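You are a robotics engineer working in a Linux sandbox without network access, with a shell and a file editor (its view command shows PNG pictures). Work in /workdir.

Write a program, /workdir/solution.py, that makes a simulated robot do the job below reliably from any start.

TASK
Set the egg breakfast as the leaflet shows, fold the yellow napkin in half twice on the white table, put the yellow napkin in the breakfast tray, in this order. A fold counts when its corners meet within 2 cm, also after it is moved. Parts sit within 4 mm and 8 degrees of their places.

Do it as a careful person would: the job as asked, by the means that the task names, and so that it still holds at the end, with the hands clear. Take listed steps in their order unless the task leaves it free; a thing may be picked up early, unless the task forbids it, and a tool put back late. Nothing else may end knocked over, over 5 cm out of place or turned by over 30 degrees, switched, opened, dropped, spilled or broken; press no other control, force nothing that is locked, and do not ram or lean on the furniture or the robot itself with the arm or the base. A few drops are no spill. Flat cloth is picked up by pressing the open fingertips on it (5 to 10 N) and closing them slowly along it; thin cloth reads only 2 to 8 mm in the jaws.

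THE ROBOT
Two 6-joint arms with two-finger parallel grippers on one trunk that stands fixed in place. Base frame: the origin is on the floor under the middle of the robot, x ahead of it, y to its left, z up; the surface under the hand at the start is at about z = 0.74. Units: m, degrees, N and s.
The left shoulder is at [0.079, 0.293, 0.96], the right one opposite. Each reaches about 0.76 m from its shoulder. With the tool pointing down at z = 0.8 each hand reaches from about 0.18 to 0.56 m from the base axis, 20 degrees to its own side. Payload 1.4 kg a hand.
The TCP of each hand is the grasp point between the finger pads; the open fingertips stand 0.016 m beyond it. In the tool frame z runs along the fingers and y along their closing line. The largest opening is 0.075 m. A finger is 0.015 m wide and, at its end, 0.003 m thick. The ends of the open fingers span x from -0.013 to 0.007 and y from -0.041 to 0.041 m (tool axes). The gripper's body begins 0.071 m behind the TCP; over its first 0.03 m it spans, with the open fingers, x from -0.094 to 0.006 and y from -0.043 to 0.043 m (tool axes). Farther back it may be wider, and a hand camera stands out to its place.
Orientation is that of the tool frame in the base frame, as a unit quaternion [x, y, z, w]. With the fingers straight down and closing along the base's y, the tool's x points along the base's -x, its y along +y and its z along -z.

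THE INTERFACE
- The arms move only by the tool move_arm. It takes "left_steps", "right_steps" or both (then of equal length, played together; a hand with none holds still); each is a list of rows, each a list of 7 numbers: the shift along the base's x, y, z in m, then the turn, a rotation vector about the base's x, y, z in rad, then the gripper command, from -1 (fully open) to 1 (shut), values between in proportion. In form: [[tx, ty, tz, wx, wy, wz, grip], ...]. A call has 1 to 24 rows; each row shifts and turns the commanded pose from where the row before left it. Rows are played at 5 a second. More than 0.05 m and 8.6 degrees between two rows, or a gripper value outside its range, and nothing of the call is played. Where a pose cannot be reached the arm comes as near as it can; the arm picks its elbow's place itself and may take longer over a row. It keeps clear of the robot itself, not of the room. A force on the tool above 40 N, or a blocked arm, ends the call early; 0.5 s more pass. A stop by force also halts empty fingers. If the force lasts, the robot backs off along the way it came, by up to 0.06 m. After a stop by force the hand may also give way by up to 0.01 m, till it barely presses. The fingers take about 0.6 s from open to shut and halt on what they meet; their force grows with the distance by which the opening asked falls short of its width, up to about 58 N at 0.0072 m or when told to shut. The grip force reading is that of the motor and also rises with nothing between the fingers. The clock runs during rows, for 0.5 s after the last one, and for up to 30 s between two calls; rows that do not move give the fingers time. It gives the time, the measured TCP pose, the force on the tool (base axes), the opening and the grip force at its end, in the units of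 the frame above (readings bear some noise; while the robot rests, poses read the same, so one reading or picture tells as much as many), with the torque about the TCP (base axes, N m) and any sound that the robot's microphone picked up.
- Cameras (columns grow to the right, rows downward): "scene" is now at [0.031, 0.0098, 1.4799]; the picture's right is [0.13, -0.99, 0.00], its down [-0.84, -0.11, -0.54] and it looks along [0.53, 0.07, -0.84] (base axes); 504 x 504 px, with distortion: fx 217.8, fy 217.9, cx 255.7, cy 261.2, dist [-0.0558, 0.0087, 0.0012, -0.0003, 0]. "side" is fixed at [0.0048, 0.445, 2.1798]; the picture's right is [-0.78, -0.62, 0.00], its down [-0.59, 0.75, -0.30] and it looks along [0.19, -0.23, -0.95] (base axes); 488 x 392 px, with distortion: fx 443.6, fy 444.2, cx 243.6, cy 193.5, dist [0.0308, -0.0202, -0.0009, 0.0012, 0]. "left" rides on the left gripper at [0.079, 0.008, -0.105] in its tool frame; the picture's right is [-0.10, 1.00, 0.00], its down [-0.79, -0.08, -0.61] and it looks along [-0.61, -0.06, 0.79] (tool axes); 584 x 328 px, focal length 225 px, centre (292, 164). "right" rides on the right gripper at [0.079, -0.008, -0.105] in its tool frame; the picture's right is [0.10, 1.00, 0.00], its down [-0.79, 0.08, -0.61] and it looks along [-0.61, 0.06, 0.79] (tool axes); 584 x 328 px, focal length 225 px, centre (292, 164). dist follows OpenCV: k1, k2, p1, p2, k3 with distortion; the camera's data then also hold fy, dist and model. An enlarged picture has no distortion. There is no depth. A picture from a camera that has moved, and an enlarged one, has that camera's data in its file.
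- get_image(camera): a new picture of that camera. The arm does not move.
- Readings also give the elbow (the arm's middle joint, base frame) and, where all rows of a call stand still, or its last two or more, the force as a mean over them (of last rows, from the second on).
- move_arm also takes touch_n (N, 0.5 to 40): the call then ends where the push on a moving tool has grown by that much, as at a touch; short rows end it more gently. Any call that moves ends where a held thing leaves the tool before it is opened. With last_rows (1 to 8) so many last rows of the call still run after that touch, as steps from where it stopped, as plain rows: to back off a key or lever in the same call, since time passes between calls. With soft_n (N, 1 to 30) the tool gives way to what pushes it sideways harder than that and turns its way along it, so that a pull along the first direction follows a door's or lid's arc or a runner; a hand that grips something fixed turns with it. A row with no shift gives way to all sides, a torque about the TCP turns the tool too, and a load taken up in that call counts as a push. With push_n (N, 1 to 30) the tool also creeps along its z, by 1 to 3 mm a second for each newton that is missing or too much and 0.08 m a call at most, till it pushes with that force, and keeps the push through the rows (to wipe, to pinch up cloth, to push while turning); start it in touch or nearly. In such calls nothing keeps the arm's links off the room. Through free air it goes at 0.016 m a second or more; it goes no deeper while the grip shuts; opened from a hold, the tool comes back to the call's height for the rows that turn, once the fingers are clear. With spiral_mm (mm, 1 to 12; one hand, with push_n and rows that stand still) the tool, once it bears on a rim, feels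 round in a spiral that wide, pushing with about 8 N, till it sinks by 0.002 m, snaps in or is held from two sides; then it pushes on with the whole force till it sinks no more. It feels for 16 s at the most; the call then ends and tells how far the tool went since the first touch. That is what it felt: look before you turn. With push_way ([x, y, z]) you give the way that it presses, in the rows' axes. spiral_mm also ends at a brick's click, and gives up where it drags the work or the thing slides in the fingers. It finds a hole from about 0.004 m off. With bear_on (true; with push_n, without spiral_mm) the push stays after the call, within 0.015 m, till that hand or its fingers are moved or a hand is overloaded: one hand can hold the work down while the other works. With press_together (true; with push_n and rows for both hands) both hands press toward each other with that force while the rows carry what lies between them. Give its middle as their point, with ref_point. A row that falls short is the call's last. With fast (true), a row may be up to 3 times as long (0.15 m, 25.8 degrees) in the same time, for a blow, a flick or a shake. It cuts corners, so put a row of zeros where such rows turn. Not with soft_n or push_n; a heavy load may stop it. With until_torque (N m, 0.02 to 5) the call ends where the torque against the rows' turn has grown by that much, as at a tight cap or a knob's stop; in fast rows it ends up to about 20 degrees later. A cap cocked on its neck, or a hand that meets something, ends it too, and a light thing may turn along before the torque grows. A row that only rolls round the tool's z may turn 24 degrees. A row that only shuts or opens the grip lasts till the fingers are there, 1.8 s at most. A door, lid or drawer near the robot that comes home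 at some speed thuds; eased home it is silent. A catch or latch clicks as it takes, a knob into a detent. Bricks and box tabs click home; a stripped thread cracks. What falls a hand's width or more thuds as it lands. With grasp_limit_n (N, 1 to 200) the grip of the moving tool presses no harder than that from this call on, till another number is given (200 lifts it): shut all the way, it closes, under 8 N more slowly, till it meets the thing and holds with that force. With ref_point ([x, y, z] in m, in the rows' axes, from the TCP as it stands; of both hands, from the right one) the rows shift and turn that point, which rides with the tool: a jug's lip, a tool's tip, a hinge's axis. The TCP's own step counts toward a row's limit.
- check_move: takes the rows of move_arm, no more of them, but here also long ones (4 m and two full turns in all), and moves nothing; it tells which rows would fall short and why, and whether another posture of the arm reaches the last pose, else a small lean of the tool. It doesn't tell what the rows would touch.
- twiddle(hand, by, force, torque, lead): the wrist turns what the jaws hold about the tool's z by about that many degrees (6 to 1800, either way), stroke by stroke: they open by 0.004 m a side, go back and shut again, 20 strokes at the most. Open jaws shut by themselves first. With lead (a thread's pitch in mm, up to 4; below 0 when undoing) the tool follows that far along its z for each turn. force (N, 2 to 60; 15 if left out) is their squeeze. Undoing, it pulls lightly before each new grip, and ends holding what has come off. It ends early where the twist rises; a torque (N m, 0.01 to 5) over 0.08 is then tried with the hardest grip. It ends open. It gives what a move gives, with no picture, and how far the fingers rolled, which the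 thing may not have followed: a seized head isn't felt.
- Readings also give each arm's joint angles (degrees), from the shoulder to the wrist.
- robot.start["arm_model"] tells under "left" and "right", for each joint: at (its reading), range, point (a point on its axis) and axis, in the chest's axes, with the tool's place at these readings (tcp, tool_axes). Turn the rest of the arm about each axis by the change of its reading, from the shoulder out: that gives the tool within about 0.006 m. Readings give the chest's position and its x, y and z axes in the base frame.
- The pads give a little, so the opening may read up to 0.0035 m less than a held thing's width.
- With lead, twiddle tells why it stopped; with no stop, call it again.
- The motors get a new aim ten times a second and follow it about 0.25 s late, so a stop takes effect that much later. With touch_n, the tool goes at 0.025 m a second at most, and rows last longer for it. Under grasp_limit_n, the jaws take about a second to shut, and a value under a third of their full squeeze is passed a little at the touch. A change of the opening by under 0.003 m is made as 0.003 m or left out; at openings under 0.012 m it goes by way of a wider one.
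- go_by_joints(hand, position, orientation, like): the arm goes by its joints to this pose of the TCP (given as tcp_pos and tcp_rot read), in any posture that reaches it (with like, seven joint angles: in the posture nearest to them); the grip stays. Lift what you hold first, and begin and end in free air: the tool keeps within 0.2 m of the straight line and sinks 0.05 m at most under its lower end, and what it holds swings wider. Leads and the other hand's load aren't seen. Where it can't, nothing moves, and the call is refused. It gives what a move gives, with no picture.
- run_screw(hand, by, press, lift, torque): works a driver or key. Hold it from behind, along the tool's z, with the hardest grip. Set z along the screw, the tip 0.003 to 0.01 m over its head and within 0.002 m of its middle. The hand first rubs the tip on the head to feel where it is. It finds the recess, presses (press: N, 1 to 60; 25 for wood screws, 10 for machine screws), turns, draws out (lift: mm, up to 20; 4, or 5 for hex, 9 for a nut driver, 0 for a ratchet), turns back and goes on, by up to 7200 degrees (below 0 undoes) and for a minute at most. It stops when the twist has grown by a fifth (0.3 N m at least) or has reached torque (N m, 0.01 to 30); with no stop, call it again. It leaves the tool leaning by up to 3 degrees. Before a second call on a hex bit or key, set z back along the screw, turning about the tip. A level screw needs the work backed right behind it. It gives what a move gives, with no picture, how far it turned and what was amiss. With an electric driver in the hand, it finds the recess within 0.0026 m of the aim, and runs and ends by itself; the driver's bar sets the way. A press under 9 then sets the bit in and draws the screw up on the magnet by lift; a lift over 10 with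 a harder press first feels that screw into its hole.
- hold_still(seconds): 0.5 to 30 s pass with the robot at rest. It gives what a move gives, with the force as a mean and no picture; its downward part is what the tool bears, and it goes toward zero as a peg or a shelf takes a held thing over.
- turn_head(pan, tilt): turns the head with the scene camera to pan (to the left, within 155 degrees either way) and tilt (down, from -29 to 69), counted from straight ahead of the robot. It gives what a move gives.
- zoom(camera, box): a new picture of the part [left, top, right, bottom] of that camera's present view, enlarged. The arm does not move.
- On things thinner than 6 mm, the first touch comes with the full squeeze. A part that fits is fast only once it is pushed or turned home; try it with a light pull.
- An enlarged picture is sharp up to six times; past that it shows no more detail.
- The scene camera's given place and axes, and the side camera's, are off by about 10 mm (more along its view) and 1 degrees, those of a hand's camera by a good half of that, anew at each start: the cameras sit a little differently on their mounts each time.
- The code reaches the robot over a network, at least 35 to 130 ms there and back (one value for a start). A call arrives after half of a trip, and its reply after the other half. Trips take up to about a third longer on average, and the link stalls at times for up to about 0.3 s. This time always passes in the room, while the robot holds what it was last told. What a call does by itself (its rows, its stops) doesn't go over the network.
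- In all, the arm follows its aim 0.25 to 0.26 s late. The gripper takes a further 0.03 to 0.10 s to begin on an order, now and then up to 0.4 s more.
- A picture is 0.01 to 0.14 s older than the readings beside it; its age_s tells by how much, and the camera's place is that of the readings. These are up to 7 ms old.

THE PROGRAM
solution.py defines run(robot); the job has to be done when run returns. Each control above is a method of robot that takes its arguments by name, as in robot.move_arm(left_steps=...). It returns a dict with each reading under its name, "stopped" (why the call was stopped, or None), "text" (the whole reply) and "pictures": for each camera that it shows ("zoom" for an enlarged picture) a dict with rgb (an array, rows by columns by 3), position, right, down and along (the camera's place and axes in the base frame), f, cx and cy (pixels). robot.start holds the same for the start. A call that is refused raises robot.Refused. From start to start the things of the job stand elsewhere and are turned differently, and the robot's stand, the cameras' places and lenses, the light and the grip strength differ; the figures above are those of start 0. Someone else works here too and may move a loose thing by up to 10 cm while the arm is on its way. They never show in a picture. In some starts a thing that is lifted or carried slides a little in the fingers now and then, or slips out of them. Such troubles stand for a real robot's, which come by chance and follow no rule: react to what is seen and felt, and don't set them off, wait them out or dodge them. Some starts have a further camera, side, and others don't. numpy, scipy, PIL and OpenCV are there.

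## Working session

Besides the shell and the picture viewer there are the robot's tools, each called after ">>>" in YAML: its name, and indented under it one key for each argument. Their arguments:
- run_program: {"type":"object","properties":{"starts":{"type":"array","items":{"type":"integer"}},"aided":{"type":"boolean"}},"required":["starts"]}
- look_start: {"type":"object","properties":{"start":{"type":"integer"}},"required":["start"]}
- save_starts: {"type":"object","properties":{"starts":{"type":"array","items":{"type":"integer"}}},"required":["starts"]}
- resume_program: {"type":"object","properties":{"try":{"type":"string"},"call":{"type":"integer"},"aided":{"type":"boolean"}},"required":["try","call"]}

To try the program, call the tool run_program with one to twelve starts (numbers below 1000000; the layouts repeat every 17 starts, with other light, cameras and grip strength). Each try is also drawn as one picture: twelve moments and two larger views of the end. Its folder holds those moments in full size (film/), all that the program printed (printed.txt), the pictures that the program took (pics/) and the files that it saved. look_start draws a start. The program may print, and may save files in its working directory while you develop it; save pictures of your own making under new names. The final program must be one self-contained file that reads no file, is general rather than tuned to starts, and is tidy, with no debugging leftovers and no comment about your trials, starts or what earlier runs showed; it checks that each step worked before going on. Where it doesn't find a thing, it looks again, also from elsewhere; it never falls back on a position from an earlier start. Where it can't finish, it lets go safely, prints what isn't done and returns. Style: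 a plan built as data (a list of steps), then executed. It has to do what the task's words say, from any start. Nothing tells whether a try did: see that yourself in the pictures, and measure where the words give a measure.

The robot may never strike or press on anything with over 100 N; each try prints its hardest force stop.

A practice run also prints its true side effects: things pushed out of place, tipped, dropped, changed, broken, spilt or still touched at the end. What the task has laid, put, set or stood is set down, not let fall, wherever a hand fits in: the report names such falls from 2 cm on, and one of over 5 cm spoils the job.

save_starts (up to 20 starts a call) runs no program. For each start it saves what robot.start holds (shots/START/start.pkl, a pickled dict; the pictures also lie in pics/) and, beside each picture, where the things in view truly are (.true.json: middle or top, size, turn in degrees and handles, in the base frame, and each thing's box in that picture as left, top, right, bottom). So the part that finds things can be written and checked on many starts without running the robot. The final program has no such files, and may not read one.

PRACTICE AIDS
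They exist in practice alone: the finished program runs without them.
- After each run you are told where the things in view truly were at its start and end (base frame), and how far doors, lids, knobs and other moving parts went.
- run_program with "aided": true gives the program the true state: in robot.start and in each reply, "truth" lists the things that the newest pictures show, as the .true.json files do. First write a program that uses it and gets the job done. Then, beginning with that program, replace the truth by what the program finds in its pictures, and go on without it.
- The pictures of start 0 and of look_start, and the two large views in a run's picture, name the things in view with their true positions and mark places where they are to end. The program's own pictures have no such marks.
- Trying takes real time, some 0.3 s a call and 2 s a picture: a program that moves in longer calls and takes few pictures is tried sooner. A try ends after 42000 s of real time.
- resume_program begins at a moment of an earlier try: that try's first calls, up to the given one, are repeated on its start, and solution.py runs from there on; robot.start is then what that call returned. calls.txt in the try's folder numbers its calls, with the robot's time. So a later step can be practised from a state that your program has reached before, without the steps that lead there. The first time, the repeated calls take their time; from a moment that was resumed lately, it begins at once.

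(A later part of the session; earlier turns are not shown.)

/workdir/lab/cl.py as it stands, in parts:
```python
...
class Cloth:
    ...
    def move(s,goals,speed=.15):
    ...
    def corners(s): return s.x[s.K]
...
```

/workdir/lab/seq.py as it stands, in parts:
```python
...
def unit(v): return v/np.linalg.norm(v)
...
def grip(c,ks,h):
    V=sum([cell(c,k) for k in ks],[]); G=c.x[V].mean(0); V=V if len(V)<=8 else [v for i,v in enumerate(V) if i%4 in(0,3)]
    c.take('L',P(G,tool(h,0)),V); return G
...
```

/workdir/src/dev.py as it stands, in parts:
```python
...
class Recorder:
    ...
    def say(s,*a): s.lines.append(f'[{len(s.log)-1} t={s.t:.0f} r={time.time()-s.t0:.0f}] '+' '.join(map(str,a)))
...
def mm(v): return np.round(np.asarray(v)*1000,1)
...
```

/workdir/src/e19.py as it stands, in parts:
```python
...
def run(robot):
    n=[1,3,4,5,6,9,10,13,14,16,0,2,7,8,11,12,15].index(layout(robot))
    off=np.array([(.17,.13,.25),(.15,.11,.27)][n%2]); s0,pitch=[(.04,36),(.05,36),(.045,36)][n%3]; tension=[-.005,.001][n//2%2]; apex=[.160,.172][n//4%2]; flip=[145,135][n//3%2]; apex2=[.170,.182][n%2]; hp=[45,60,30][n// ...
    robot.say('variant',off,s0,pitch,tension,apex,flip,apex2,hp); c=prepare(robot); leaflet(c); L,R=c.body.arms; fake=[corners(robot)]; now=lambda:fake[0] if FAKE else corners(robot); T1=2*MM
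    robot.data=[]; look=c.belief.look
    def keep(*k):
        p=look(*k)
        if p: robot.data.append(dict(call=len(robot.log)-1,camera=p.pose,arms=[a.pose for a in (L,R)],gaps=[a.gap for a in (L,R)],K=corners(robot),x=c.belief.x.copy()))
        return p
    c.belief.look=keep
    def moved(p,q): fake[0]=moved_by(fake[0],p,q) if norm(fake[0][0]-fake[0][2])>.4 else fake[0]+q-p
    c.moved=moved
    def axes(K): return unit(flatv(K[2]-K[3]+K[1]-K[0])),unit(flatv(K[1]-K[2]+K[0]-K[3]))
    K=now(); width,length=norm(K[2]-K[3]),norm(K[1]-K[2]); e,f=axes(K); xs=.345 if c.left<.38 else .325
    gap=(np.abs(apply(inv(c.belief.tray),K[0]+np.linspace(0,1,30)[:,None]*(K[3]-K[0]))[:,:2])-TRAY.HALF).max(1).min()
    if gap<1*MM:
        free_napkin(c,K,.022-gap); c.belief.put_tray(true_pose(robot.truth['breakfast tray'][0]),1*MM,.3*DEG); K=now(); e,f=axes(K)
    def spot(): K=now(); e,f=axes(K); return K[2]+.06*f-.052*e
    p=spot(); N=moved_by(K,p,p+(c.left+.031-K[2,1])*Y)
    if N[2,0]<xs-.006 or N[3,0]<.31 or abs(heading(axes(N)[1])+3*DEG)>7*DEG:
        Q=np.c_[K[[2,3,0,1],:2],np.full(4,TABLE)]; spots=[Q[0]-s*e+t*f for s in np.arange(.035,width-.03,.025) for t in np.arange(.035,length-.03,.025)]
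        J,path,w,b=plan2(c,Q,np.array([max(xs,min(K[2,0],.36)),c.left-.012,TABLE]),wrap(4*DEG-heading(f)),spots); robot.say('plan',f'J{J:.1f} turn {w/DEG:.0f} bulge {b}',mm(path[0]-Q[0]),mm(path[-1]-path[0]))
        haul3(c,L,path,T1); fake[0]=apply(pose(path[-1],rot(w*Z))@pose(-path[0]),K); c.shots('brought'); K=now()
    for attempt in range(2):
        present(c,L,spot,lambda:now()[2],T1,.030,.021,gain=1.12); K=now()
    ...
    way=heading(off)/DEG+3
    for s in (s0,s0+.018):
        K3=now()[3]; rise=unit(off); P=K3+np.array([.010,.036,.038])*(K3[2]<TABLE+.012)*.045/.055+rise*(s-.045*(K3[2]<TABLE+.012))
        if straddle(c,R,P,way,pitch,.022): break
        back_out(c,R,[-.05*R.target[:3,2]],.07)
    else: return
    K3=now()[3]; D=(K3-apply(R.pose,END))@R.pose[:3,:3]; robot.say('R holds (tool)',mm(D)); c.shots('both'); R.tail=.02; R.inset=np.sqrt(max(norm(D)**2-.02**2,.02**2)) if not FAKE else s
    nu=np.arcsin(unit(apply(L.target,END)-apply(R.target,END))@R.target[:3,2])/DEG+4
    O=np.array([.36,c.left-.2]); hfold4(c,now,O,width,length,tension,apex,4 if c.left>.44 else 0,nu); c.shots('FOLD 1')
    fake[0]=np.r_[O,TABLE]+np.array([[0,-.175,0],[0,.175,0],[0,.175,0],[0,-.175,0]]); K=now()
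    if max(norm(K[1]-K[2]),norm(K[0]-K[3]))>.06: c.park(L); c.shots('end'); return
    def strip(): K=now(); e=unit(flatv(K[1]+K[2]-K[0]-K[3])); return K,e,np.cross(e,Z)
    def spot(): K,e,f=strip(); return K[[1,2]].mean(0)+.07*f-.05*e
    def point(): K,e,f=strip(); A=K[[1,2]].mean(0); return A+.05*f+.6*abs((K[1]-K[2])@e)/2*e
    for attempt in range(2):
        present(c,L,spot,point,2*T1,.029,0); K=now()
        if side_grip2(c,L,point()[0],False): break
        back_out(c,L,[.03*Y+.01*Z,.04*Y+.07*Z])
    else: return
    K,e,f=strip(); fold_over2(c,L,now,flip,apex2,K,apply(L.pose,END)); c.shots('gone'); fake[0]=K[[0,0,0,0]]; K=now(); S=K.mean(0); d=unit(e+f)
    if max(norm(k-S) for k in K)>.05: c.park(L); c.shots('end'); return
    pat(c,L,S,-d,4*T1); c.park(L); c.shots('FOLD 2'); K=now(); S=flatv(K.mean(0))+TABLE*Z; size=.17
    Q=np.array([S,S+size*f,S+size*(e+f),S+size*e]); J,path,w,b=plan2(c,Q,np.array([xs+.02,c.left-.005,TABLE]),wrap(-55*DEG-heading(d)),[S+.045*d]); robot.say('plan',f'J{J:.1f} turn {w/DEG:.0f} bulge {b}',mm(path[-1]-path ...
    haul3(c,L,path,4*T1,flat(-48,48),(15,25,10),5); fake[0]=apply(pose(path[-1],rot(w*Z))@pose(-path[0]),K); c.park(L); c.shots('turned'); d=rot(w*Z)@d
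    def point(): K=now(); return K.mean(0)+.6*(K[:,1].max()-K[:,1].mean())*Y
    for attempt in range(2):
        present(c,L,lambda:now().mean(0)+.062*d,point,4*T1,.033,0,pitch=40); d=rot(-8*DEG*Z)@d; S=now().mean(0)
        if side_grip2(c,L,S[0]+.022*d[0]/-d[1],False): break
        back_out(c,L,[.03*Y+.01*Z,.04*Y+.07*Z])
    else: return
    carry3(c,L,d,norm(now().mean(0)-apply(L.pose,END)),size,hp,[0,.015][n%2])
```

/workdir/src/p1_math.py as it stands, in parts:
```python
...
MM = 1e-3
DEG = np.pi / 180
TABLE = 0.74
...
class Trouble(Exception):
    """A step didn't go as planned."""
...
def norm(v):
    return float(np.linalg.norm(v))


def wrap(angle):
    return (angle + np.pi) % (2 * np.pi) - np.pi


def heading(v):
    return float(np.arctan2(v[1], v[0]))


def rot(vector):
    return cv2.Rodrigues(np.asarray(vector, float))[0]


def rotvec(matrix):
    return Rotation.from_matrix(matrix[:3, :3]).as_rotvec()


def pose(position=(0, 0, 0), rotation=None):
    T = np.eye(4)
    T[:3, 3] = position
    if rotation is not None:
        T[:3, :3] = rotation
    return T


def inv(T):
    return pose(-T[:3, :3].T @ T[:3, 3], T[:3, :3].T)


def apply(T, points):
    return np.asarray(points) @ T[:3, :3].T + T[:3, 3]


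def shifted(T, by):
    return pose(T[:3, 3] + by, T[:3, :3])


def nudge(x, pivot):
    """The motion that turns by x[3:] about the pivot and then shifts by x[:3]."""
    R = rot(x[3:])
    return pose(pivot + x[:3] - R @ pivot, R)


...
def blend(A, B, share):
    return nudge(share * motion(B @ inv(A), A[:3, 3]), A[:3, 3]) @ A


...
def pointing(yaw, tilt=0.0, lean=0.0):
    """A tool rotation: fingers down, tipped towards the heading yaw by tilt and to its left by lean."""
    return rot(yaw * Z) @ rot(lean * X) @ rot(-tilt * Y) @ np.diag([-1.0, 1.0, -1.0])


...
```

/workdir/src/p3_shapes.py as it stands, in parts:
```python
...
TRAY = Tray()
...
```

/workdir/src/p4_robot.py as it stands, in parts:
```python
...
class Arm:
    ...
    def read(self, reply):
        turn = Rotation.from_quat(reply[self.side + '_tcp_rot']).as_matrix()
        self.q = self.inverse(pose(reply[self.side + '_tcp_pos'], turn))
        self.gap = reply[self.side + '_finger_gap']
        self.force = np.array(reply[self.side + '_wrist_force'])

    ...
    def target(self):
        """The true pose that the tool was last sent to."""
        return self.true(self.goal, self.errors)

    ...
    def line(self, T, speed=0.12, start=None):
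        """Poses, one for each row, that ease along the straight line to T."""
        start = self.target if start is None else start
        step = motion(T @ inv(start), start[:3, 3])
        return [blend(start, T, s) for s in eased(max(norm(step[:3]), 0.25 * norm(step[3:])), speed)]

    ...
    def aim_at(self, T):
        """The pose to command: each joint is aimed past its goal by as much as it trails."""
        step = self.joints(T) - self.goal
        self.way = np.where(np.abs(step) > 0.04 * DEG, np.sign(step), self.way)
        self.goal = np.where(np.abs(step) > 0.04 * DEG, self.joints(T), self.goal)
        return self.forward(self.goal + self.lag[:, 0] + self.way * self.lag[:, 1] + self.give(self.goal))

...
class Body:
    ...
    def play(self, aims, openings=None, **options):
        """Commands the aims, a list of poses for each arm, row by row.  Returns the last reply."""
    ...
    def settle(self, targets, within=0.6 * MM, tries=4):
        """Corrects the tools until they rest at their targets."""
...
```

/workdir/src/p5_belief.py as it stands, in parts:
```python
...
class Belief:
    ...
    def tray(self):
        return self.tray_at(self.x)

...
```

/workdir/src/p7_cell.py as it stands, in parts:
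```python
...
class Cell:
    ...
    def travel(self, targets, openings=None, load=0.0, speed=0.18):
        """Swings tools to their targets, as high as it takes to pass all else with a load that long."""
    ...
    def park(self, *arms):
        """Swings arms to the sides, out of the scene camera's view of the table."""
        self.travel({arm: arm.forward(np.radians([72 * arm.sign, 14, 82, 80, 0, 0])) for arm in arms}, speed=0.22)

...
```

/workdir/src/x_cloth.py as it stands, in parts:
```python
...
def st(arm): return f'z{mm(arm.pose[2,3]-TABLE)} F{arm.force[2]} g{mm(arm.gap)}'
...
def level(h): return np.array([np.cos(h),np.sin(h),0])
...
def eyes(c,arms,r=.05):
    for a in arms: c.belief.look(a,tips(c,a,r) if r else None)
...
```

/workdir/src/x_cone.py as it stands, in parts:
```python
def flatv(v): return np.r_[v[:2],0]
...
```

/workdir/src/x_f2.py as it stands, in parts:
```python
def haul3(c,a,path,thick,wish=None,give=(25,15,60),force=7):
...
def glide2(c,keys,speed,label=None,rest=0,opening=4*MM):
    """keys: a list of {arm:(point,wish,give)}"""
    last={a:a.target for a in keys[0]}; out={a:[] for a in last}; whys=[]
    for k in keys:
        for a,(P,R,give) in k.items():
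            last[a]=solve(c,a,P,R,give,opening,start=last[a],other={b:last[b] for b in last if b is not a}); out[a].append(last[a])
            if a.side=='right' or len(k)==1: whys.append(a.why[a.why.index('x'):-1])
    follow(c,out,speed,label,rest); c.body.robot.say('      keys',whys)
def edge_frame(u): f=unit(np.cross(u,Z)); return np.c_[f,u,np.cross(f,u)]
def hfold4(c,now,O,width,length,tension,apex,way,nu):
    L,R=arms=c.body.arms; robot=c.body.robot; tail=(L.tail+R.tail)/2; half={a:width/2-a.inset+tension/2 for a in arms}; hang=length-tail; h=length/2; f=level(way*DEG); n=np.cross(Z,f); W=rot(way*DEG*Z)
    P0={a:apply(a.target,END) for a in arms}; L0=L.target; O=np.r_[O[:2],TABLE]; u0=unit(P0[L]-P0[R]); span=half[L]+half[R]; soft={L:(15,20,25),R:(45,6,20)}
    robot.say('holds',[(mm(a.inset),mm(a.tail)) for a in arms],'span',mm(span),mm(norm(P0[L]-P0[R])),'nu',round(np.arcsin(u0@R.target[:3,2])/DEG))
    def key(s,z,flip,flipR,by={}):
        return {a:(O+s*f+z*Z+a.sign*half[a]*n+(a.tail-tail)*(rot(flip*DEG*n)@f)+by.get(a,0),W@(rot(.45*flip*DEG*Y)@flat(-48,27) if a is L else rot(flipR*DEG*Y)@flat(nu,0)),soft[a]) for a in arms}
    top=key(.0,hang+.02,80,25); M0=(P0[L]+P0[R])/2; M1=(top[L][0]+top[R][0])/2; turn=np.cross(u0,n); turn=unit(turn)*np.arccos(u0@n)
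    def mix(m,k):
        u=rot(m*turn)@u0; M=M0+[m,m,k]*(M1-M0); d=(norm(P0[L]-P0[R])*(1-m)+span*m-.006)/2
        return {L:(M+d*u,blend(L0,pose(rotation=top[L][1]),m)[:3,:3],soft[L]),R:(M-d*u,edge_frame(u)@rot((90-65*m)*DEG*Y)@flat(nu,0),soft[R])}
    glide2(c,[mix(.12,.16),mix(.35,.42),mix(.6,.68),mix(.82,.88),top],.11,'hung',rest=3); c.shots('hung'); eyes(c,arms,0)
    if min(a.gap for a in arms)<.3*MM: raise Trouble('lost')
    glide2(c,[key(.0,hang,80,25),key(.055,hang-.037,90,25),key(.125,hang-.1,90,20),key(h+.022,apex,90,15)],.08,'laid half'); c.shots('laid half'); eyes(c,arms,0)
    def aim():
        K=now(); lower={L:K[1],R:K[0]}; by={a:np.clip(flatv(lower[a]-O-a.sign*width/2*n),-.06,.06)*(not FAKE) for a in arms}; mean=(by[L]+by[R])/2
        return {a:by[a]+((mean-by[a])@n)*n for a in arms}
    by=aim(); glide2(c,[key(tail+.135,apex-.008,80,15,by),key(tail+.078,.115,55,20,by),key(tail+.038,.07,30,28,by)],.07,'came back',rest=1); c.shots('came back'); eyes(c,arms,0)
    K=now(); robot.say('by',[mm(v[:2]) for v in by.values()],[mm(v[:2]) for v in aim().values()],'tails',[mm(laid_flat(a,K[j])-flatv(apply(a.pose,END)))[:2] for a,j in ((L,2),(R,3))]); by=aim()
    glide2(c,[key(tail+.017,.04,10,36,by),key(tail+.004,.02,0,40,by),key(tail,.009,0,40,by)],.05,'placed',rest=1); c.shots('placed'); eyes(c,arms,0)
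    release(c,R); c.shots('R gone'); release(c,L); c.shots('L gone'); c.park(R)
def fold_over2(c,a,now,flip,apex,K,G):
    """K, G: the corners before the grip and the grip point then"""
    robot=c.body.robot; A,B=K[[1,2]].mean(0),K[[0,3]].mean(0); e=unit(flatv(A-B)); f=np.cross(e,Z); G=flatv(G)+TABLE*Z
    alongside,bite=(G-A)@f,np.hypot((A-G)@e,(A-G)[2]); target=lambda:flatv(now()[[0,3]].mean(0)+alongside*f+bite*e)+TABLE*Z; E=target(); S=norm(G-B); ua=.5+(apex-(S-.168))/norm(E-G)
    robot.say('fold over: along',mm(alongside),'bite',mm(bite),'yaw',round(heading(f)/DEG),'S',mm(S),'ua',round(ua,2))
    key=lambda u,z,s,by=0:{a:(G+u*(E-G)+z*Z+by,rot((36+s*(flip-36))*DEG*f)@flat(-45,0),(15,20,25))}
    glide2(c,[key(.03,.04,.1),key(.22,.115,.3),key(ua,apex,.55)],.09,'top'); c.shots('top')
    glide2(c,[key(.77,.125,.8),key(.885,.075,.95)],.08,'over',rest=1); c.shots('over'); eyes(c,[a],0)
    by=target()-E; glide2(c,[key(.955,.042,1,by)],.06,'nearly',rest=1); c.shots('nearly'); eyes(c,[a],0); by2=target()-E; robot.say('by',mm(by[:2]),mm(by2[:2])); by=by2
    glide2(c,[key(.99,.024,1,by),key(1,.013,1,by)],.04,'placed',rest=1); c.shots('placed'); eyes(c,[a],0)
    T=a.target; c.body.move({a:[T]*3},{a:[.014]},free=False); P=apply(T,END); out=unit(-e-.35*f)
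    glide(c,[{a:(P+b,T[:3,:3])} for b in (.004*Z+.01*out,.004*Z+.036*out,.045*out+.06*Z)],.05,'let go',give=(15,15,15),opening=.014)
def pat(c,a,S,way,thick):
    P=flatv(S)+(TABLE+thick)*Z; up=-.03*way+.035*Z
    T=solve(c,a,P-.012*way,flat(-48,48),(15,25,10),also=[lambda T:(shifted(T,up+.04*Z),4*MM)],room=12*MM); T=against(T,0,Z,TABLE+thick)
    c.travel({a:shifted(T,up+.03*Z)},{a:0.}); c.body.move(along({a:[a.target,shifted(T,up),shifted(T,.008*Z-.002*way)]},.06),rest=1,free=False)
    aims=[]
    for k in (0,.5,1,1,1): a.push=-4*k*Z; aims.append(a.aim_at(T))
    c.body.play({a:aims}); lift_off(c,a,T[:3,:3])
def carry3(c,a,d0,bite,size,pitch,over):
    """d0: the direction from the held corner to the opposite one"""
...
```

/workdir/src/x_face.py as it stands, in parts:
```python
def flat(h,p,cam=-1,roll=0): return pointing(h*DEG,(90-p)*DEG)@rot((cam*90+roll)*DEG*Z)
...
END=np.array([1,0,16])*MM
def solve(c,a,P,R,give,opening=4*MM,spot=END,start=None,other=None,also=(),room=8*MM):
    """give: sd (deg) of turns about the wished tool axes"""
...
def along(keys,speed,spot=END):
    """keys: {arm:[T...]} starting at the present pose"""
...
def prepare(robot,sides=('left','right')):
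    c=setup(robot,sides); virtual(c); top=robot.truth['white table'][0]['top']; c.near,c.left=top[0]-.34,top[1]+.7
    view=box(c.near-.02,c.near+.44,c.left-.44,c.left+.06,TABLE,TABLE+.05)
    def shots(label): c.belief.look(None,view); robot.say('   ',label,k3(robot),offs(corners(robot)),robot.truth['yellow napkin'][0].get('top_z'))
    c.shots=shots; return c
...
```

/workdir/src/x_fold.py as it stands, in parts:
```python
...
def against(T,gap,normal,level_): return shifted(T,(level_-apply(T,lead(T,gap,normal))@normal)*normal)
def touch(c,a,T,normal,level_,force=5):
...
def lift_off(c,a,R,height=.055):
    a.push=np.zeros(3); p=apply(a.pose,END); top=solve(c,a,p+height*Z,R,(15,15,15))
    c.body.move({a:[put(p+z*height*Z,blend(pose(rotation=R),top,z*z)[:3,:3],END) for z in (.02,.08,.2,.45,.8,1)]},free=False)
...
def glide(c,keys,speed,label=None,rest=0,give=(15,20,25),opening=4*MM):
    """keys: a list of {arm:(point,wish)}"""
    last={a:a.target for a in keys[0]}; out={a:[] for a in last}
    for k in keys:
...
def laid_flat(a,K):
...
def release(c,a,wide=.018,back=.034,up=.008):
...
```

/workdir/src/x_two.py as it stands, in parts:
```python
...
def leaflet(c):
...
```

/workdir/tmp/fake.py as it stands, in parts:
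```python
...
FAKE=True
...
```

View /workdir/tmp/m.png

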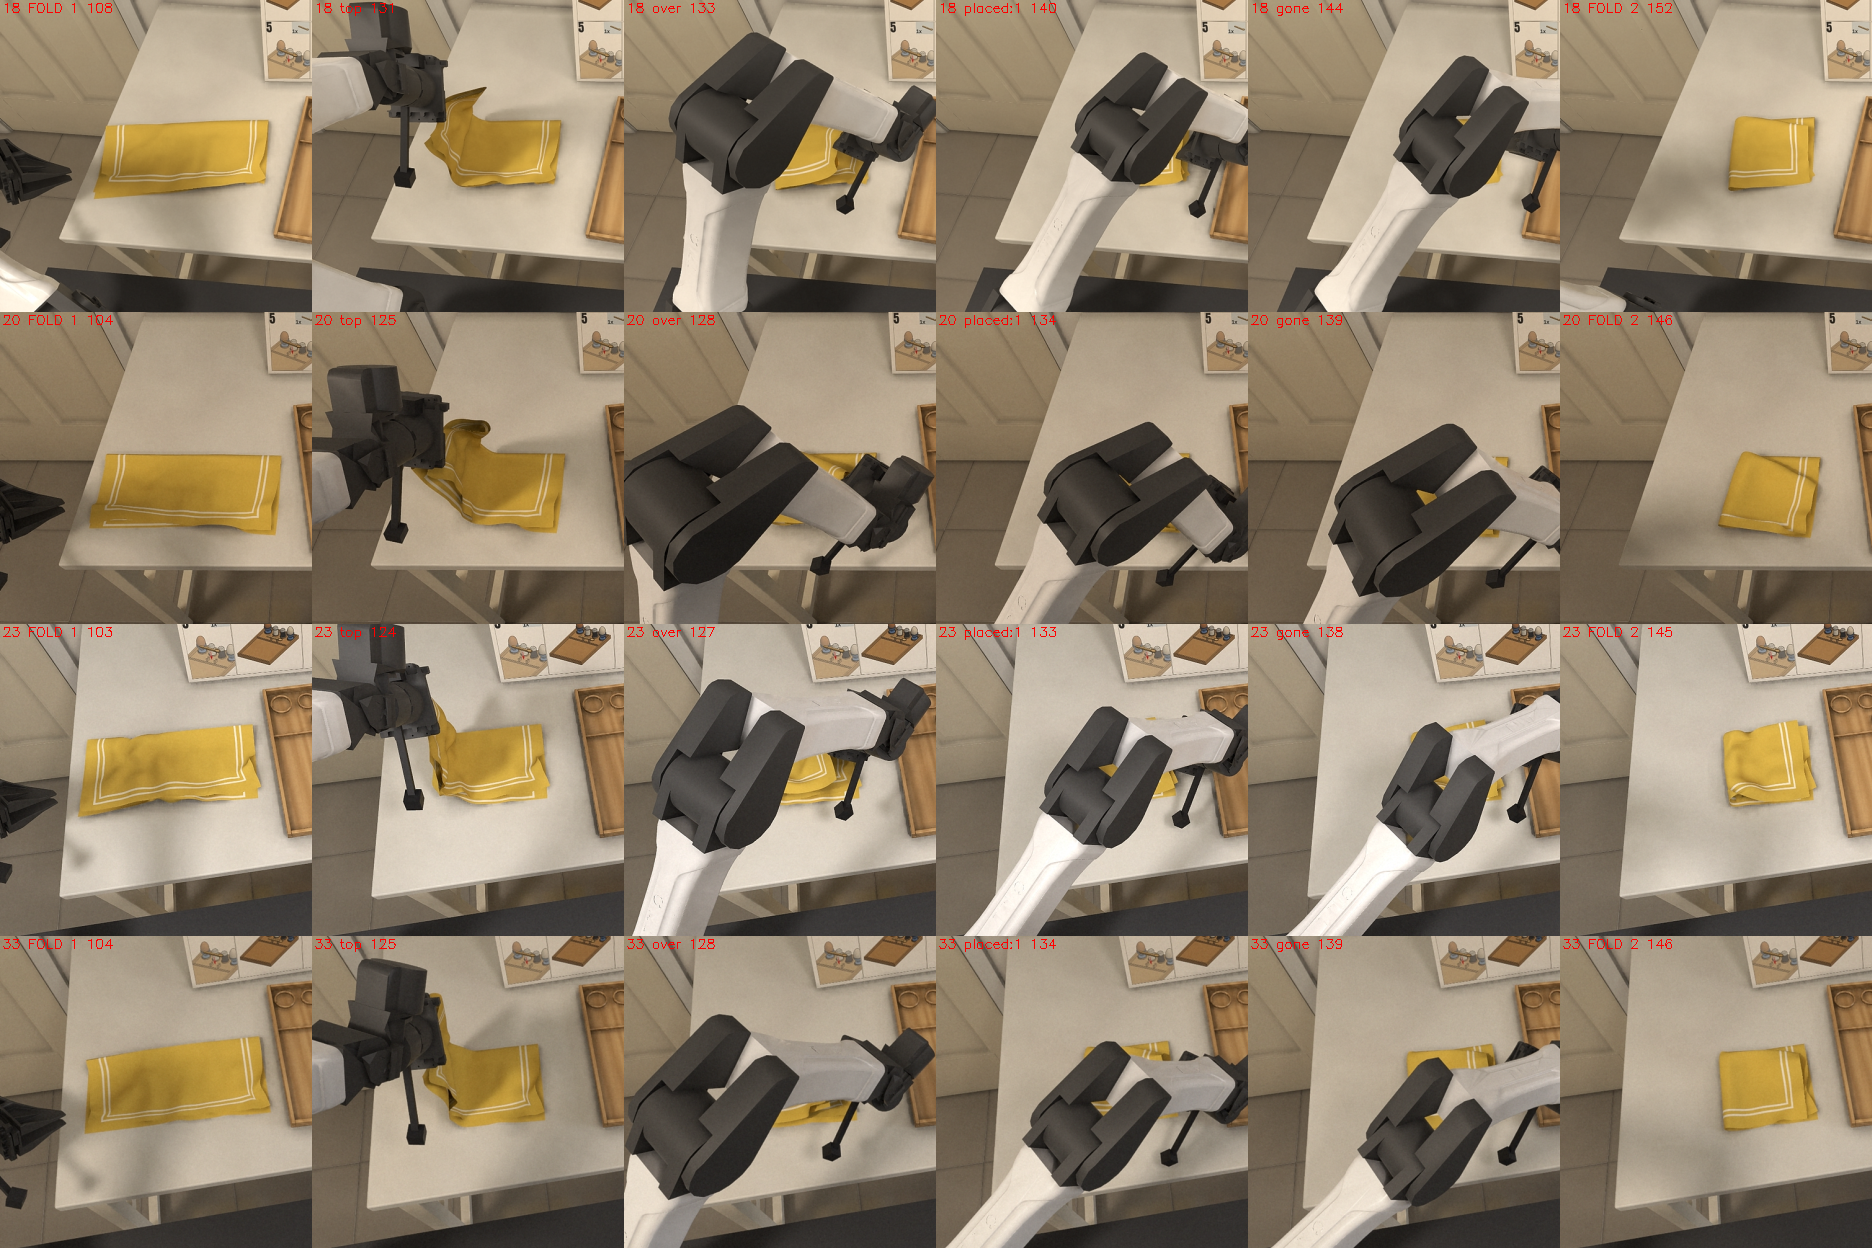

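```bash
cd /workdir
cat > src/x_f3.py <<'E'
def free_napkin(c,K,by):
    L,R=c.body.arms; body=c.body; tray=c.belief.tray; out=tray[:3,0]*np.sign(tray[1,0]); f=np.cross(out,Z); P=tray[:3,3]+(TRAY.HALF[0]-TRAY.WALL/2)*out-.01*f+.011*Z
    T=solve(c,R,P,pointing(heading(f),20*DEG),(5,40,2),.035,also=[lambda T:(shifted(T,.06*Z),.035)],room=2*MM); why=R.why
    c.travel({R:shifted(T,.06*Z)},{R:.035}); low=shifted(T,.025*Z); body.move({R:R.line(low,.07)},rest=1); body.settle({R:low},1*MM,2); eyes(c,[R],0)
    body.move({R:R.line(T,.05)},rest=1); body.grip(R,0,4); body.grip(R,0,2); body.robot.say('rim',why,st(R)); eyes(c,[R],0)
    U=nudge(np.r_[0,0,0,.015/.24*f],tray[:3,3]-TRAY.HALF[0]*out)@T
    R.push=2*Z; body.move({R:R.line(U,.04)},rest=2,free=False); body.robot.say('raised',st(R)); c.shots('raised'); body.robot.say(body.robot.truth['breakfast tray'][0]); eyes(c,[R],0)
    p=K.mean(0)+.11*Y; haul3(c,L,np.array([p,p+by*Y]),2*MM); c.moved(p,p+by*Y); c.shots('freed')
    R.push=np.zeros(3); body.move({R:R.line(T,.04)},rest=1,free=False); body.grip(R,.035,3); body.move({R:R.line(shifted(T,.06*Z),.07)},free=False); c.park(L,R); c.shots('lowered'); body.robot.say(body.robot.truth['breakfast tray'][0])
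def hfold5(c,now,O,width,length,tension,apex,way,nu,tight):
    L,R=arms=c.body.arms; robot=c.body.robot; tail=(L.tail+R.tail)/2; half={a:width/2-a.inset+tension/2 for a in arms}; hang=length-tail; h=length/2; f=level(way*DEG); n=np.cross(Z,f); W=rot(way*DEG*Z)
    P0={a:apply(a.target,END) for a in arms}; L0=L.target; O=np.r_[O[:2],TABLE]; u0=unit(P0[L]-P0[R]); span=half[L]+half[R]; soft={L:(15,20,25),R:(45,6,20)}
    robot.say('holds',[(mm(a.inset),mm(a.tail)) for a in arms],'span',mm(span),mm(norm(P0[L]-P0[R])),'nu',round(np.arcsin(u0@R.target[:3,2])/DEG))
    def key(s,z,flip,flipR,by={}):
        return {a:(O+s*f+z*Z+a.sign*half[a]*n+(a.tail-tail)*(rot(flip*DEG*n)@f)+by.get(a,0),W@(rot(.45*flip*DEG*Y)@flat(-48,27) if a is L else rot(flipR*DEG*Y)@flat(nu,0)),soft[a]) for a in arms}
    top=key(-.065,hang+.02,80,25); M0=(P0[L]+P0[R])/2; M1=(top[L][0]+top[R][0])/2; turn=np.cross(u0,n); turn=unit(turn)*np.arccos(u0@n)
    def mix(m,k):
        u=rot(m*turn)@u0; M=M0+[m*k,m,k]*(M1-M0); d=(norm(P0[L]-P0[R])*(1-m)+span*m-.006)/2
        return {L:(M+d*u,blend(L0,pose(rotation=top[L][1]),m)[:3,:3],soft[L]),R:(M-d*u,edge_frame(u)@rot((90-65*m)*DEG*Y)@flat(nu,0),soft[R])}
    glide2(c,[mix(.12,.16),mix(.35,.42),mix(.6,.68),mix(.82,.88),top],.11,'hung',rest=3); c.shots('hung'); eyes(c,arms,0)
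    if min(a.gap for a in arms)<.3*MM: raise Trouble('lost')
    glide2(c,[key(-.055,hang-.005,80,25),key(.02,hang-.04,90,25),key(.125,hang-.075,90,20)],.08,'drawn'); c.shots('drawn')
    glide2(c,[key(.165,.22,90,18),key(h+.015,apex,90,15)],.08,'laid half'); c.shots('laid half'); eyes(c,arms,0)
    def aim():
        K=now(); lower={L:K[1],R:K[0]}; by={a:np.clip(flatv(lower[a]-O-a.sign*width/2*n),-.06,.06)*(not FAKE) for a in arms}; mean=(by[L]+by[R])/2
        return {a:by[a]+((mean-by[a])@n)*n for a in arms}
    d=lambda old,new:tail+(old+tight*(new-old))*MM
    by=aim(); glide2(c,[key(d(135,115),apex-.01,80,15,by),key(d(78,52),.115,55,20,by),key(d(38,21),.07,30,28,by)],.07,'came back',rest=1); c.shots('came back'); eyes(c,arms,0)
    K=now(); robot.say('by',[mm(v[:2]) for v in by.values()],[mm(v[:2]) for v in aim().values()],'tails',[mm(laid_flat(a,K[j])-flatv(apply(a.pose,END)))[:2] for a,j in ((L,2),(R,3))]); by=aim()
    glide2(c,[key(d(17,6),.04,10,36,by),key(tail-.003,.021,0,40,by),key(tail-.007,.012,0,40,by)],.05,'placed',rest=1); c.shots('placed'); eyes(c,arms,0)
    release(c,R,up=.014); c.shots('R gone'); release(c,L); c.shots('L gone'); c.park(L,R)
def fold_over3(c,a,now,flip,apex,K,G,tight):
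    robot=c.body.robot; A,B=K[[1,2]].mean(0),K[[0,3]].mean(0); e=unit(flatv(A-B)); f=np.cross(e,Z); G=flatv(G)+TABLE*Z
    alongside,bite=(G-A)@f,np.hypot((A-G)@e,(A-G)[2]); target=lambda:flatv(now()[[0,3]].mean(0)+(alongside-.003)*f+bite*e)+TABLE*Z; E=target(); S=norm(G-B); ua=.5+(apex-(S-.168))/norm(E-G)
    robot.say('fold over: along',mm(alongside),'bite',mm(bite),'yaw',round(heading(f)/DEG),'S',mm(S),'ua',round(ua,2))
    key=lambda u,z,s,by=0:{a:(G+u*(E-G)+z*Z+by,rot((36+s*(flip-36))*DEG*f)@flat(-45,0),(15,20,25))}; u=lambda old,new:1-(old+tight*(new-old))*MM/norm(E-G)
    glide2(c,[key(.03,.04,.1),key(.22,.115,.3),key(ua,apex,.55)],.09,'top'); c.shots('top')
    glide2(c,[key(u(105,85),.16,.68),key(u(72,45),.125,.8),key(u(36,15),.075,.95)],.08,'over',rest=1); c.shots('over'); eyes(c,[a],0)
    by=target()-E; glide2(c,[key(u(14,2),.042,1,by)],.06,'nearly',rest=1); c.shots('nearly'); eyes(c,[a],0); by2=target()-E; robot.say('by',mm(by[:2]),mm(by2[:2])); by=by2
    glide2(c,[key(1.01,.026,1,by),key(1.015,.016,1,by)],.04,'placed',rest=1); c.shots('placed'); eyes(c,[a],0)
    T=a.target; c.body.move({a:[T]*3},{a:[.014]},free=False); P=apply(T,END); out=unit(-e-.35*f)
    glide(c,[{a:(P+b,T[:3,:3])} for b in (.005*Z+.01*out,.007*Z+.036*out,.045*out+.06*Z)],.05,'let go',give=(15,15,15),opening=.014)
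def twirl(c,a,P,angle,by,thick,wide=.06,force=6):
    body=c.body; P=np.r_[P[:2],TABLE+thick]; best=None; way=[(0,0),(.33,0),(.67,0),(1,0),(1,.5),(1,1)]
    for end in (-80,-65,-95,-50):
        keys=[]; J=((end+85)/25)**2; whys=[]
        for t,s in way:
            T=solve(c,a,P+s*by,pointing(end*DEG-angle*(1-t)),(1,25,1),wide,start=None,also=[lambda T:(shifted(T,.05*Z),wide)]*(t==0 or s==1),room=12*MM); J+=float(a.why.split('J')[1][:-1]); keys.append(T); whys.append(a.why[a.why.index('x'):-1])
        if best is None or J<best[0]: best=J,keys,end,whys
        if J<3: break
    J,keys,end,whys=best; A=keys[0]; body.robot.say('twirl',round(angle/DEG),end,whys)
    c.travel({a:shifted(A,.06*Z)},{a:wide}); low=shifted(A,.026*Z); body.move({a:a.line(low,.07)},rest=1); body.settle({a:low},1.5*MM,2)
    touch(c,a,A,Z,TABLE+thick); aims=[]; last=apply(A,END)
    for T in along({a:keys},.075)[a]:
        p=apply(T,END); step=flatv(p-last); last=p; a.push=-force*Z+.25*force*unit(step)*(norm(step)>MM); aims.append(a.aim_at(against(T,wide,Z,TABLE+thick)))
    body.play({a:aims+aims[-1:]*2}); body.robot.say('twirled',st(a),mm(a.pose[:3,3]-keys[-1][:3,3]),(rotvec(a.pose@inv(keys[-1]))/DEG).round(1)); eyes(c,[a],0); lift_off(c,a,keys[-1][:3,:3])
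E
python3 - <<'E'
s=open('/workdir/src/e19.py').read()
a=s.index("    off=np.array"); b=s.index("    robot.data=[]")
s=s[:a]+"""    off=np.array([(.17,.13,.25),(.15,.11,.27)][n%2]); s0,pitch=.042,36; tension=.002; apex=[.172,.182][n//3%2]; flip=145; apex2=[.175,.188][n//2%2]; hp=[45,60,30][n//2%3]; t1=[.7,1.,1.3][n%3]; t2=[1.,1.3,.7][n//4%3]; mid=[.055,.067][n%2]; patting=n%4==0
    robot.say('variant',off,'apex',apex,apex2,'tight',t1,t2,'mid',mid,'hp',hp,patting); c=prepare(robot); leaflet(c); L,R=c.body.arms; fake=[corners(robot)]; now=lambda:fake[0] if FAKE else corners(robot); T1=2*MM
"""+s[b:]
s=s.replace("    K=now(); width,length=","    c.park(L); c.shots('start'); K=now(); width,length=")
s=s.replace("if gap<1*MM:","if gap<3*MM:").replace("free_napkin(c,K,.022-gap)","free_napkin(c,K,.018-gap)")
s=s.replace("O=np.array([.36,c.left-.2]); hfold4(c,now,O,width,length,tension,apex,4 if c.left>.44 else 0,nu)","O=np.array([.365,c.left-.2]); hfold5(c,now,O,width,length,tension,apex,4 if c.left>.44 else 0,nu,t1)")
s=s.replace("return A+.05*f+","return A+mid*f+").replace("fold_over2(c,L,now,flip,apex2,K,apply(L.pose,END))","fold_over3(c,L,now,flip,apex2,K,apply(L.pose,END),t2)")
a=s.index("    pat(c,L,S"); b=s.index("    def point(): K=now(); return K.mean(0)+.6")
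s=s[:a]+"""    if patting: pat(c,L,S,-d,4*T1)
    c.park(L); c.shots('FOLD 2'); K=now(); S=flatv(K.mean(0))+TABLE*Z; size=.17
    P=S+.07*f+.1*e; w=wrap(-65*DEG-heading(d)); S2=P+rot(w*Z)@(S-P); by=np.array([np.clip(xs+.03-S2[0],-.04,.04),min(.1,c.left-.035-S2[1]),0]); robot.say('expect',mm(S2+by))
    twirl(c,L,P,w,by,4*T1); fake[0]=apply(pose(P+by,rot(w*Z))@pose(-P),K); c.park(L); c.shots('turned'); d=rot(w*Z)@d
    if norm(flatv(now().mean(0)-S2-by))>.06: return
"""+s[b:]
s=s.replace("d=rot(-8*DEG*Z)@d; ","")
open('/workdir/src/e20.py','w').write(s)
E
cat tmp/fake.py
```

```text
# dry run with a fake robot: ideal kinematics, no pictures
import sys
exec(open('src/off.py').read()); exec(open('src/dev.py').read()); exec(open('src/x_cloth.py').read()); exec(open('src/x_face.py').read()); exec(open('src/x_cone.py').read()); exec(open('src/x_two.py').read()); exec(open('src/x_fold.py').read()); exec(open('src/x_f2.py').read()); exec(open(sys.argv[1]).read())
import os
class Fake:
    class Refused(Exception): pass
    def __init__(s,i):
        s.start=pickle.load(open(f'shots/{i}/start.pkl','rb')); tr=json.load(open(f'shots/{i}/pics/000_scene.true.json')); s.start['truth']=tr if isinstance(tr,list) else tr['things']
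        s.T={a:pose(s.start[a+'_tcp_pos'],Rotation.from_quat(s.start[a+'_tcp_rot']).as_matrix()) for a in ('left','right')}; s.t=0
    def move_arm(s,left_steps=(),right_steps=(),**k):
        r=dict(stopped=None,text='')
        for a,rows in (('left',left_steps),('right',right_steps)):
            for w in rows: s.T[a]=nudge(np.array(w[:6]),s.T[a][:3,3])@s.T[a]
            r.update({a+'_tcp_pos':s.T[a][:3,3],a+'_tcp_rot':Rotation.from_matrix(s.T[a][:3,:3]).as_quat(),a+'_finger_gap':.002,a+'_wrist_force':[0,0,0],a+'_gripper_force':0})
        s.t+=.2*max(len(left_steps),len(right_steps))+.5; r['t']=s.t
        return r
def setup(robot,sides):
    c=Cell(robot); c.belief.put_tray(true_pose(robot.truth['breakfast tray'][0])); c.park(*c.body.arms); return c
def shot(*a): pass
Arm.give=lambda s,q:np.zeros(6)
Belief.look=lambda *a:None
FAKE=True
Arm.learn=lambda s,b:None
Arm.FRICTION=Arm.FRICTION*1e-3
for i in map(int,sys.argv[2:]):
    f=Fake(i); os.chdir('tmp'); run(f); os.chdir('..'); print(i,open('tmp/log.txt').read()[-int(os.environ.get('N',300)):])
```

```bash
cd /workdir; sed -i "s#exec(open('src/x_f2.py').read()); #exec(open('src/x_f2.py').read()); exec(open('src/x_f3.py').read()); #" tmp/fake.py tmp/fake2.py; (N=24000 python3 tmp/fake.py src/e20.py 0 10 > tmp/a.txt 2>&1 &) ; N=24000 python3 tmp/fake2.py src/e20.py 2 13 > tmp/b.txt 2>&1; sleep 5; cat tmp/a.txt tmp/b.txt | grep -E "variant|Error|Trouble|rim|twirl|hung m|drawn m|laid half m|came back m|placed m|over m|over bed m|laid m|reach|File" | cut -c1-260
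```

```text
0 [0 t=0 r=0] variant [0.17 0.13 0.25] apex 0.182 0.188 tight 1.0 0.7 mid 0.055 hp 30 False
[9 t=19 r=1] rim [r h-6 p63 x[0, -7, 0] m20 g140 c13 a280 J0] z25.6 F0 g2.0
[45 t=106 r=14] hung m7 g43 [('z370.7 F0 g2.0', [0, 0, 0], '[l h-5 p52 x[4, -40, 3] m7 g185 c235 a40 J4]'), ('z359.7 F0 g2.0', [0, 0, 0], '[r h8 p-1 x[26, 0, -1] m11 g77 c222 a35 J0]')]
[46 t=109 r=15] drawn m7 g79 [('z275.1 F0 g2.0', [0, 0, 0], '[l h-41 p50 x[9, -19, 0] m7 g294 c235 a83 J1]'), ('z270.5 F0 g2.0', [0, 0, 0], '[r h9 p20 x[0, 0, 0] m11 g216 c222 a133 J0]')]
[47 t=112 r=16] laid half m7 g160 [('z192.8 F0 g2.0', [0, 0, 0], '[l h-43 p49 x[9, -17, 0] m10 g316 c216 a143 J1]'), ('z185.2 F0 g2.0', [0, 0, 0], '[r h8 p8 x[7, 0, -1] m8 g160 c142 a170 J0]')]
[48 t=115 r=17] came back m8 g61 [('z78.6 F0 g2.0', [0, 0, 0], '[l h-50 p35 x[0, 0, 0] m32 g106 c90 a131 J0]'), ('z78.0 F0 g2.0', [0, 0, 0], '[r h9 p28 x[0, 0, 0] m36 g61 c69 a111 J0]')]
[49 t=118 r=17] placed m24 g45 [('z19.3 F0 g2.0', [0, 0, 0], '[l h-44 p27 x[0, 0, 0] m24 g60 c30 a114 J0]'), ('z22.3 F0 g2.0', [0, 0, 0], '[r h10 p40 x[0, 0, 0] m37 g45 c34 a112 J0]')]
[66 t=160 r=25] over m27 g78 [('z82.8 F0 g2.0', [0, 0, 0], '[l h37 p27 x[0, 0, 0] m27 g78 c66 a379 J0]')]
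[68 t=163 r=25] placed m22 g78 [('z24.6 F0 g2.0', [0, 0, 0], '[l h42 p31 x[5, 5, -5] m28 g81 c8 a365 J0]')]
[71 t=172 r=27] twirl -110 -80 ['x[0, 0, 0] m44 g173 c95 a480 J0', 'x[0, 0, 0] m43 g167 c95 a480 J0', 'x[0, 0, 0] m45 g194 c95 a480 J0', 'x[0, 0, 0] m43 g203 c95 a480 J0', 'x[0, 0, 0] m37 g198 c95 a480 J0', 'x[0, 0, 0] m30 g193 c95 a480 J0']
[76 t=187 r=27] twirled z24.0 F0 g2.0 [-0.1 -0.   0. ] [-0.  0. -0.]
[89 t=220 r=33] reach 12.0
[91 t=226 r=33] over bed m25 g152 [('z257.2 F0 g2.0', [0, 0, 0], '[l h-26 p28 x[0, 0, 0] m28 g214 c201 a251 J0]')]
[92 t=230 r=34] half laid m23 g84 [('z132.2 F0 g2.0', [0, 0, 0], '[l h-26 p28 x[0, 0, 0] m23 g84 c104 a258 J0]')]
[93 t=233 r=34] laid m8 g15 [('z34.8 F0 g2.0', [0, 0, 0], '[l h-22 p41 x[0, 0, 0] m8 g15 c16 a310 J0]')]
10 [0 t=0 r=0] variant [0.17 0.13 0.25] apex 0.172 0.188 tight 0.7 1.3 mid 0.055 hp 45 False
[23 t=58 r=10] hung m7 g33 [('z367.8 F0 g2.0', [0, 0, 0], '[l h-45 p46 x[8, -16, 1] m7 g152 c270 a144 J1]'), ('z366.7 F0 g2.0', [0, 0, 0], '[r h4 p25 x[0, 0, 0] m26 g90 c270 a143 J0]')]
[24 t=61 r=12] drawn m7 g92 [('z272.9 F0 g2.0', [0, 0, 0], '[l h-72 p48 x[1, -3, -1] m7 g295 c270 a200 J0]'), ('z270.5 F0 g2.0', [0, 0, 0], '[r h4 p20 x[0, 0, 0] m43 g215 c236 a209 J0]')]
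[25 t=63 r=13] laid half m7 g166 [('z181.5 F0 g2.0', [0, 0, 0], '[l h-76 p47 x[0, -1, -1] m7 g315 c195 a218 J0]'), ('z177.9 F0 g2.0', [0, 0, 0], '[r h4 p15 x[0, 0, 0] m38 g166 c143 a215 J0]')]
[26 t=67 r=15] came back m10 g59 [('z78.2 F0 g2.0', [0, 0, 0], '[l h-54 p35 x[0, 0, 0] m34 g108 c91 a212 J0]'), ('z78.5 F0 g2.0', [0, 0, 0], '[r h4 p28 x[0, 0, 0] m39 g59 c70 a196 J0]')]
[27 t=69 r=16] placed m23 g38 [('z19.3 F0 g2.0', [0, 0, 0], '[l h-48 p27 x[0, 0, 0] m23 g51 c36 a208 J0]'), ('z22.3 F0 g2.0', [0, 0, 0], '[r h5 p40 x[0, 0, 0] m41 g38 c43 a203 J0]')]
[44 t=113 r=22] over m21 g78 [('z82.8 F0 g2.0', [0, 0, 0], '[l h37 p27 x[0, 0, 0] m21 g78 c62 a222 J0]')]
[46 t=116 r=23] placed m10 g76 [('z23.1 F0 g2.0', [0, 0, 0], '[l h29 p25 x[5, -8, -1] m21 g76 c8 a207 J0]')]
[50 t=126 r=25] twirl -110 -80 ['x[0, 0, 0] m37 g173 c95 a392 J0', 'x[0, 0, 0] m33 g167 c95 a430 J0', 'x[0, 0, 0] m33 g194 c95 a424 J0', 'x[0, 0, 0] m36 g203 c95 a399 J0', 'x[0, 0, 0] m39 g208 c95 a432 J0', 'x[0, 0, 0] m42 g213 c95 a465 J0']
[55 t=142 r=25] twirled z24.0 F0 g2.0 [0. 0. 0.] [-0. -0. -0.]
[68 t=178 r=27] reach 12.0
[70 t=184 r=28] over bed m9 g193 [('z254.1 F0 g2.0', [0, 0, 0], '[l h-32 p16 x[27, 0, 0] m9 g238 c200 a251 J0]')]
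[71 t=187 r=29] half laid m8 g162 [('z135.5 F0 g2.0', [0, 0, 0], '[l h-23 p42 x[0, 0, 0] m21 g162 c134 a203 J0]')]
[72 t=191 r=29] laid m19 g79 [('z34.9 F0 g2.0', [0, 0, 0], '[l h-23 p42 x[0, 0, 0] m19 g79 c17 a200 J0]')]
2 [0 t=0 r=0] variant [0.15 0.11 0.27] apex 0.182 0.188 tight 1.3 0.7 mid 0.067 hp 30 False
[9 t=19 r=1] rim [r h6 p70 x[0, 0, 0] m48 g190 c13 a418 J0] z26.4 F0 g2.0
[44 t=105 r=12] hung m7 g43 [('z368.3 F0 g2.0', [0, 0, 0], '[l h-33 p46 x[10, -25, 2] m7 g155 c270 a106 J2]'), ('z366.7 F0 g2.0', [0, 0, 0], '[r h-3 p25 x[0, 0, 0] m19 g95 c270 a84 J0]')]
[45 t=109 r=13] drawn m7 g97 [('z273.3 F0 g2.0', [0, 0, 0], '[l h-65 p49 x[4, -7, 0] m7 g296 c270 a141 J0]'), ('z270.5 F0 g2.0', [0, 0, 0], '[r h-2 p20 x[0, 0, 0] m33 g209 c243 a170 J0]')]
[46 t=111 r=15] laid half m8 g182 [('z192.1 F0 g2.0', [0, 0, 0], '[l h-68 p49 x[3, -6, 0] m9 g314 c208 a188 J0]'), ('z187.7 F0 g2.0', [0, 0, 0], '[r h-2 p15 x[0, 0, 0] m37 g182 c153 a187 J0]')]
[47 t=115 r=16] came back m10 g53 [('z78.3 F0 g2.0', [0, 0, 0], '[l h-54 p35 x[0, 0, 0] m32 g98 c91 a182 J0]'), ('z78.3 F0 g2.0', [0, 0, 0], '[r h-3 p28 x[0, 0, 0] m32 g53 c69 a164 J0]')]
[48 t=117 r=17] placed m24 g40 [('z19.3 F0 g2.0', [0, 0, 0], '[l h-48 p27 x[0, 0, 0] m24 g51 c35 a170 J0]'), ('z22.2 F0 g2.0', [0, 0, 0], '[r h-3 p40 x[0, 0, 0] m41 g40 c40 a169 J0]')]
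[65 t=160 r=21] over m23 g90 [('z82.8 F0 g2.0', [0, 0, 0], '[l h37 p27 x[0, 0, 0] m23 g90 c71 a272 J0]')]
[67 t=163 r=21] placed m20 g89 [('z23.2 F0 g2.0', [0, 0, 0], '[l h33 p25 x[4, -4, 0] m21 g89 c8 a249 J0]')]
[71 t=173 r=23] twirl -110 -80 ['x[0, 0, 0] m40 g173 c95 a431 J0', 'x[0, 0, 0] m38 g167 c95 a466 J0', 'x[0, 0, 0] m38 g194 c95 a452 J0', 'x[0, 0, 0] m41 g203 c95 a433 J0', 'x[0, 0, 0] m43 g208 c95 a467 J0', 'x[0, 0, 0] m45 g213 c95 a480 J0']
[76 t=189 r=24] twirled z24.0 F0 g2.0 [0. 0. 0.] [-0. -0. -0.]
[89 t=223 r=26] reach -3.0
[91 t=229 r=27] over bed m8 g167 [('z256.4 F0 g2.0', [0, 0, 0], '[l h-19 p25 x[4, 0, 1] m8 g264 c194 a283 J0]')]
[92 t=233 r=27] half laid m8 g158 [('z132.2 F0 g2.0', [0, 0, 0], '[l h-18 p28 x[0, 0, 0] m17 g158 c108 a218 J0]')]
[93 t=236 r=27] laid m11 g72 [('z35.0 F0 g2.0', [0, 0, 0], '[l h-14 p42 x[0, 0, 0] m11 g72 c17 a206 J0]')]
13 [0 t=0 r=0] variant [0.15 0.11 0.27] apex 0.172 0.188 tight 1.0 1.3 mid 0.067 hp 45 False
[27 t=71 r=12] hung m6 g27 [('z370.3 F0 g2.0', [0, 0, 0], '[l h-20 p50 x[6, -34, 3] m7 g172 c204 a65 J3]'), ('z366.9 F0 g2.0', [0, 0, 0], '[r h-4 p22 x[3, -6, 0] m9 g87 c204 a42 J1]')]
[28 t=74 r=14] drawn m7 g90 [('z274.6 F0 g2.0', [0, 0, 0], '[l h-57 p49 x[6, -11, 0] m8 g296 c204 a77 J1]'), ('z271.3 F0 g2.0', [0, 0, 0], '[r h-11 p20 x[0, 0, 0] m24 g218 c204 a123 J0]')]
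[29 t=77 r=14] laid half m7 g192 [('z182.0 F0 g2.0', [0, 0, 0], '[l h-62 p48 x[5, -8, 0] m7 g316 c187 a139 J0]'), ('z177.6 F0 g2.0', [0, 0, 0], '[r h-10 p15 x[0, 0, 0] m26 g192 c134 a148 J0]')]
[30 t=80 r=15] came back m8 g62 [('z78.3 F0 g2.0', [0, 0, 0], '[l h-54 p35 x[0, 0, 0] m31 g103 c91 a145 J0]'), ('z78.1 F0 g2.0', [0, 0, 0], '[r h-11 p28 x[0, 0, 0] m26 g62 c60 a129 J0]')]
[31 t=83 r=16] placed m23 g46 [('z19.2 F0 g2.0', [0, 0, 0], '[l h-48 p27 x[0, 0, 0] m23 g51 c35 a140 J0]'), ('z21.9 F0 g2.0', [0, 0, 0], '[r h-13 p39 x[0, 0, 0] m36 g46 c24 a139 J0]')]
[48 t=125 r=22] over m24 g90 [('z82.8 F0 g2.0', [0, 0, 0], '[l h37 p27 x[0, 0, 0] m24 g90 c63 a297 J0]')]
[50 t=128 r=23] placed m20 g90 [('z24.6 F0 g2.0', [0, 0, 0], '[l h41 p30 x[5, 4, -7] m26 g92 c8 a295 J0]')]
[54 t=138 r=25] twirl -110 -80 ['x[0, 0, 0] m43 g173 c95 a471 J0', 'x[0, 0, 0] m41 g167 c95 a480 J0', 'x[0, 0, 0] m41 g194 c95 a478 J0', 'x[0, 0, 0] m44 g203 c95 a469 J0', 'x[0, 0, 0] m47 g198 c95 a480 J0', 'x[0, 0, 0] m45 g193 c95 a480 J0']
[59 t=153 r=25] twirled z24.0 F0 g2.0 [0. 0. 0.] [-0. -0. -0.]
[72 t=187 r=28] reach -3.0
[74 t=194 r=29] over bed m7 g163 [('z259.0 F0 g2.0', [0, 0, 0], '[l h-21 p35 x[7, 0, 0] m7 g290 c114 a293 J0]')]
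[75 t=197 r=30] half laid m7 g174 [('z135.4 F0 g2.0', [0, 0, 0], '[l h-18 p42 x[0, 0, 0] m22 g174 c113 a243 J0]')]
[76 t=201 r=31] laid m21 g75 [('z34.9 F0 g2.0', [0, 0, 0], '[l h-18 p42 x[0, 0, 0] m21 g75 c10 a250 J0]')]
```

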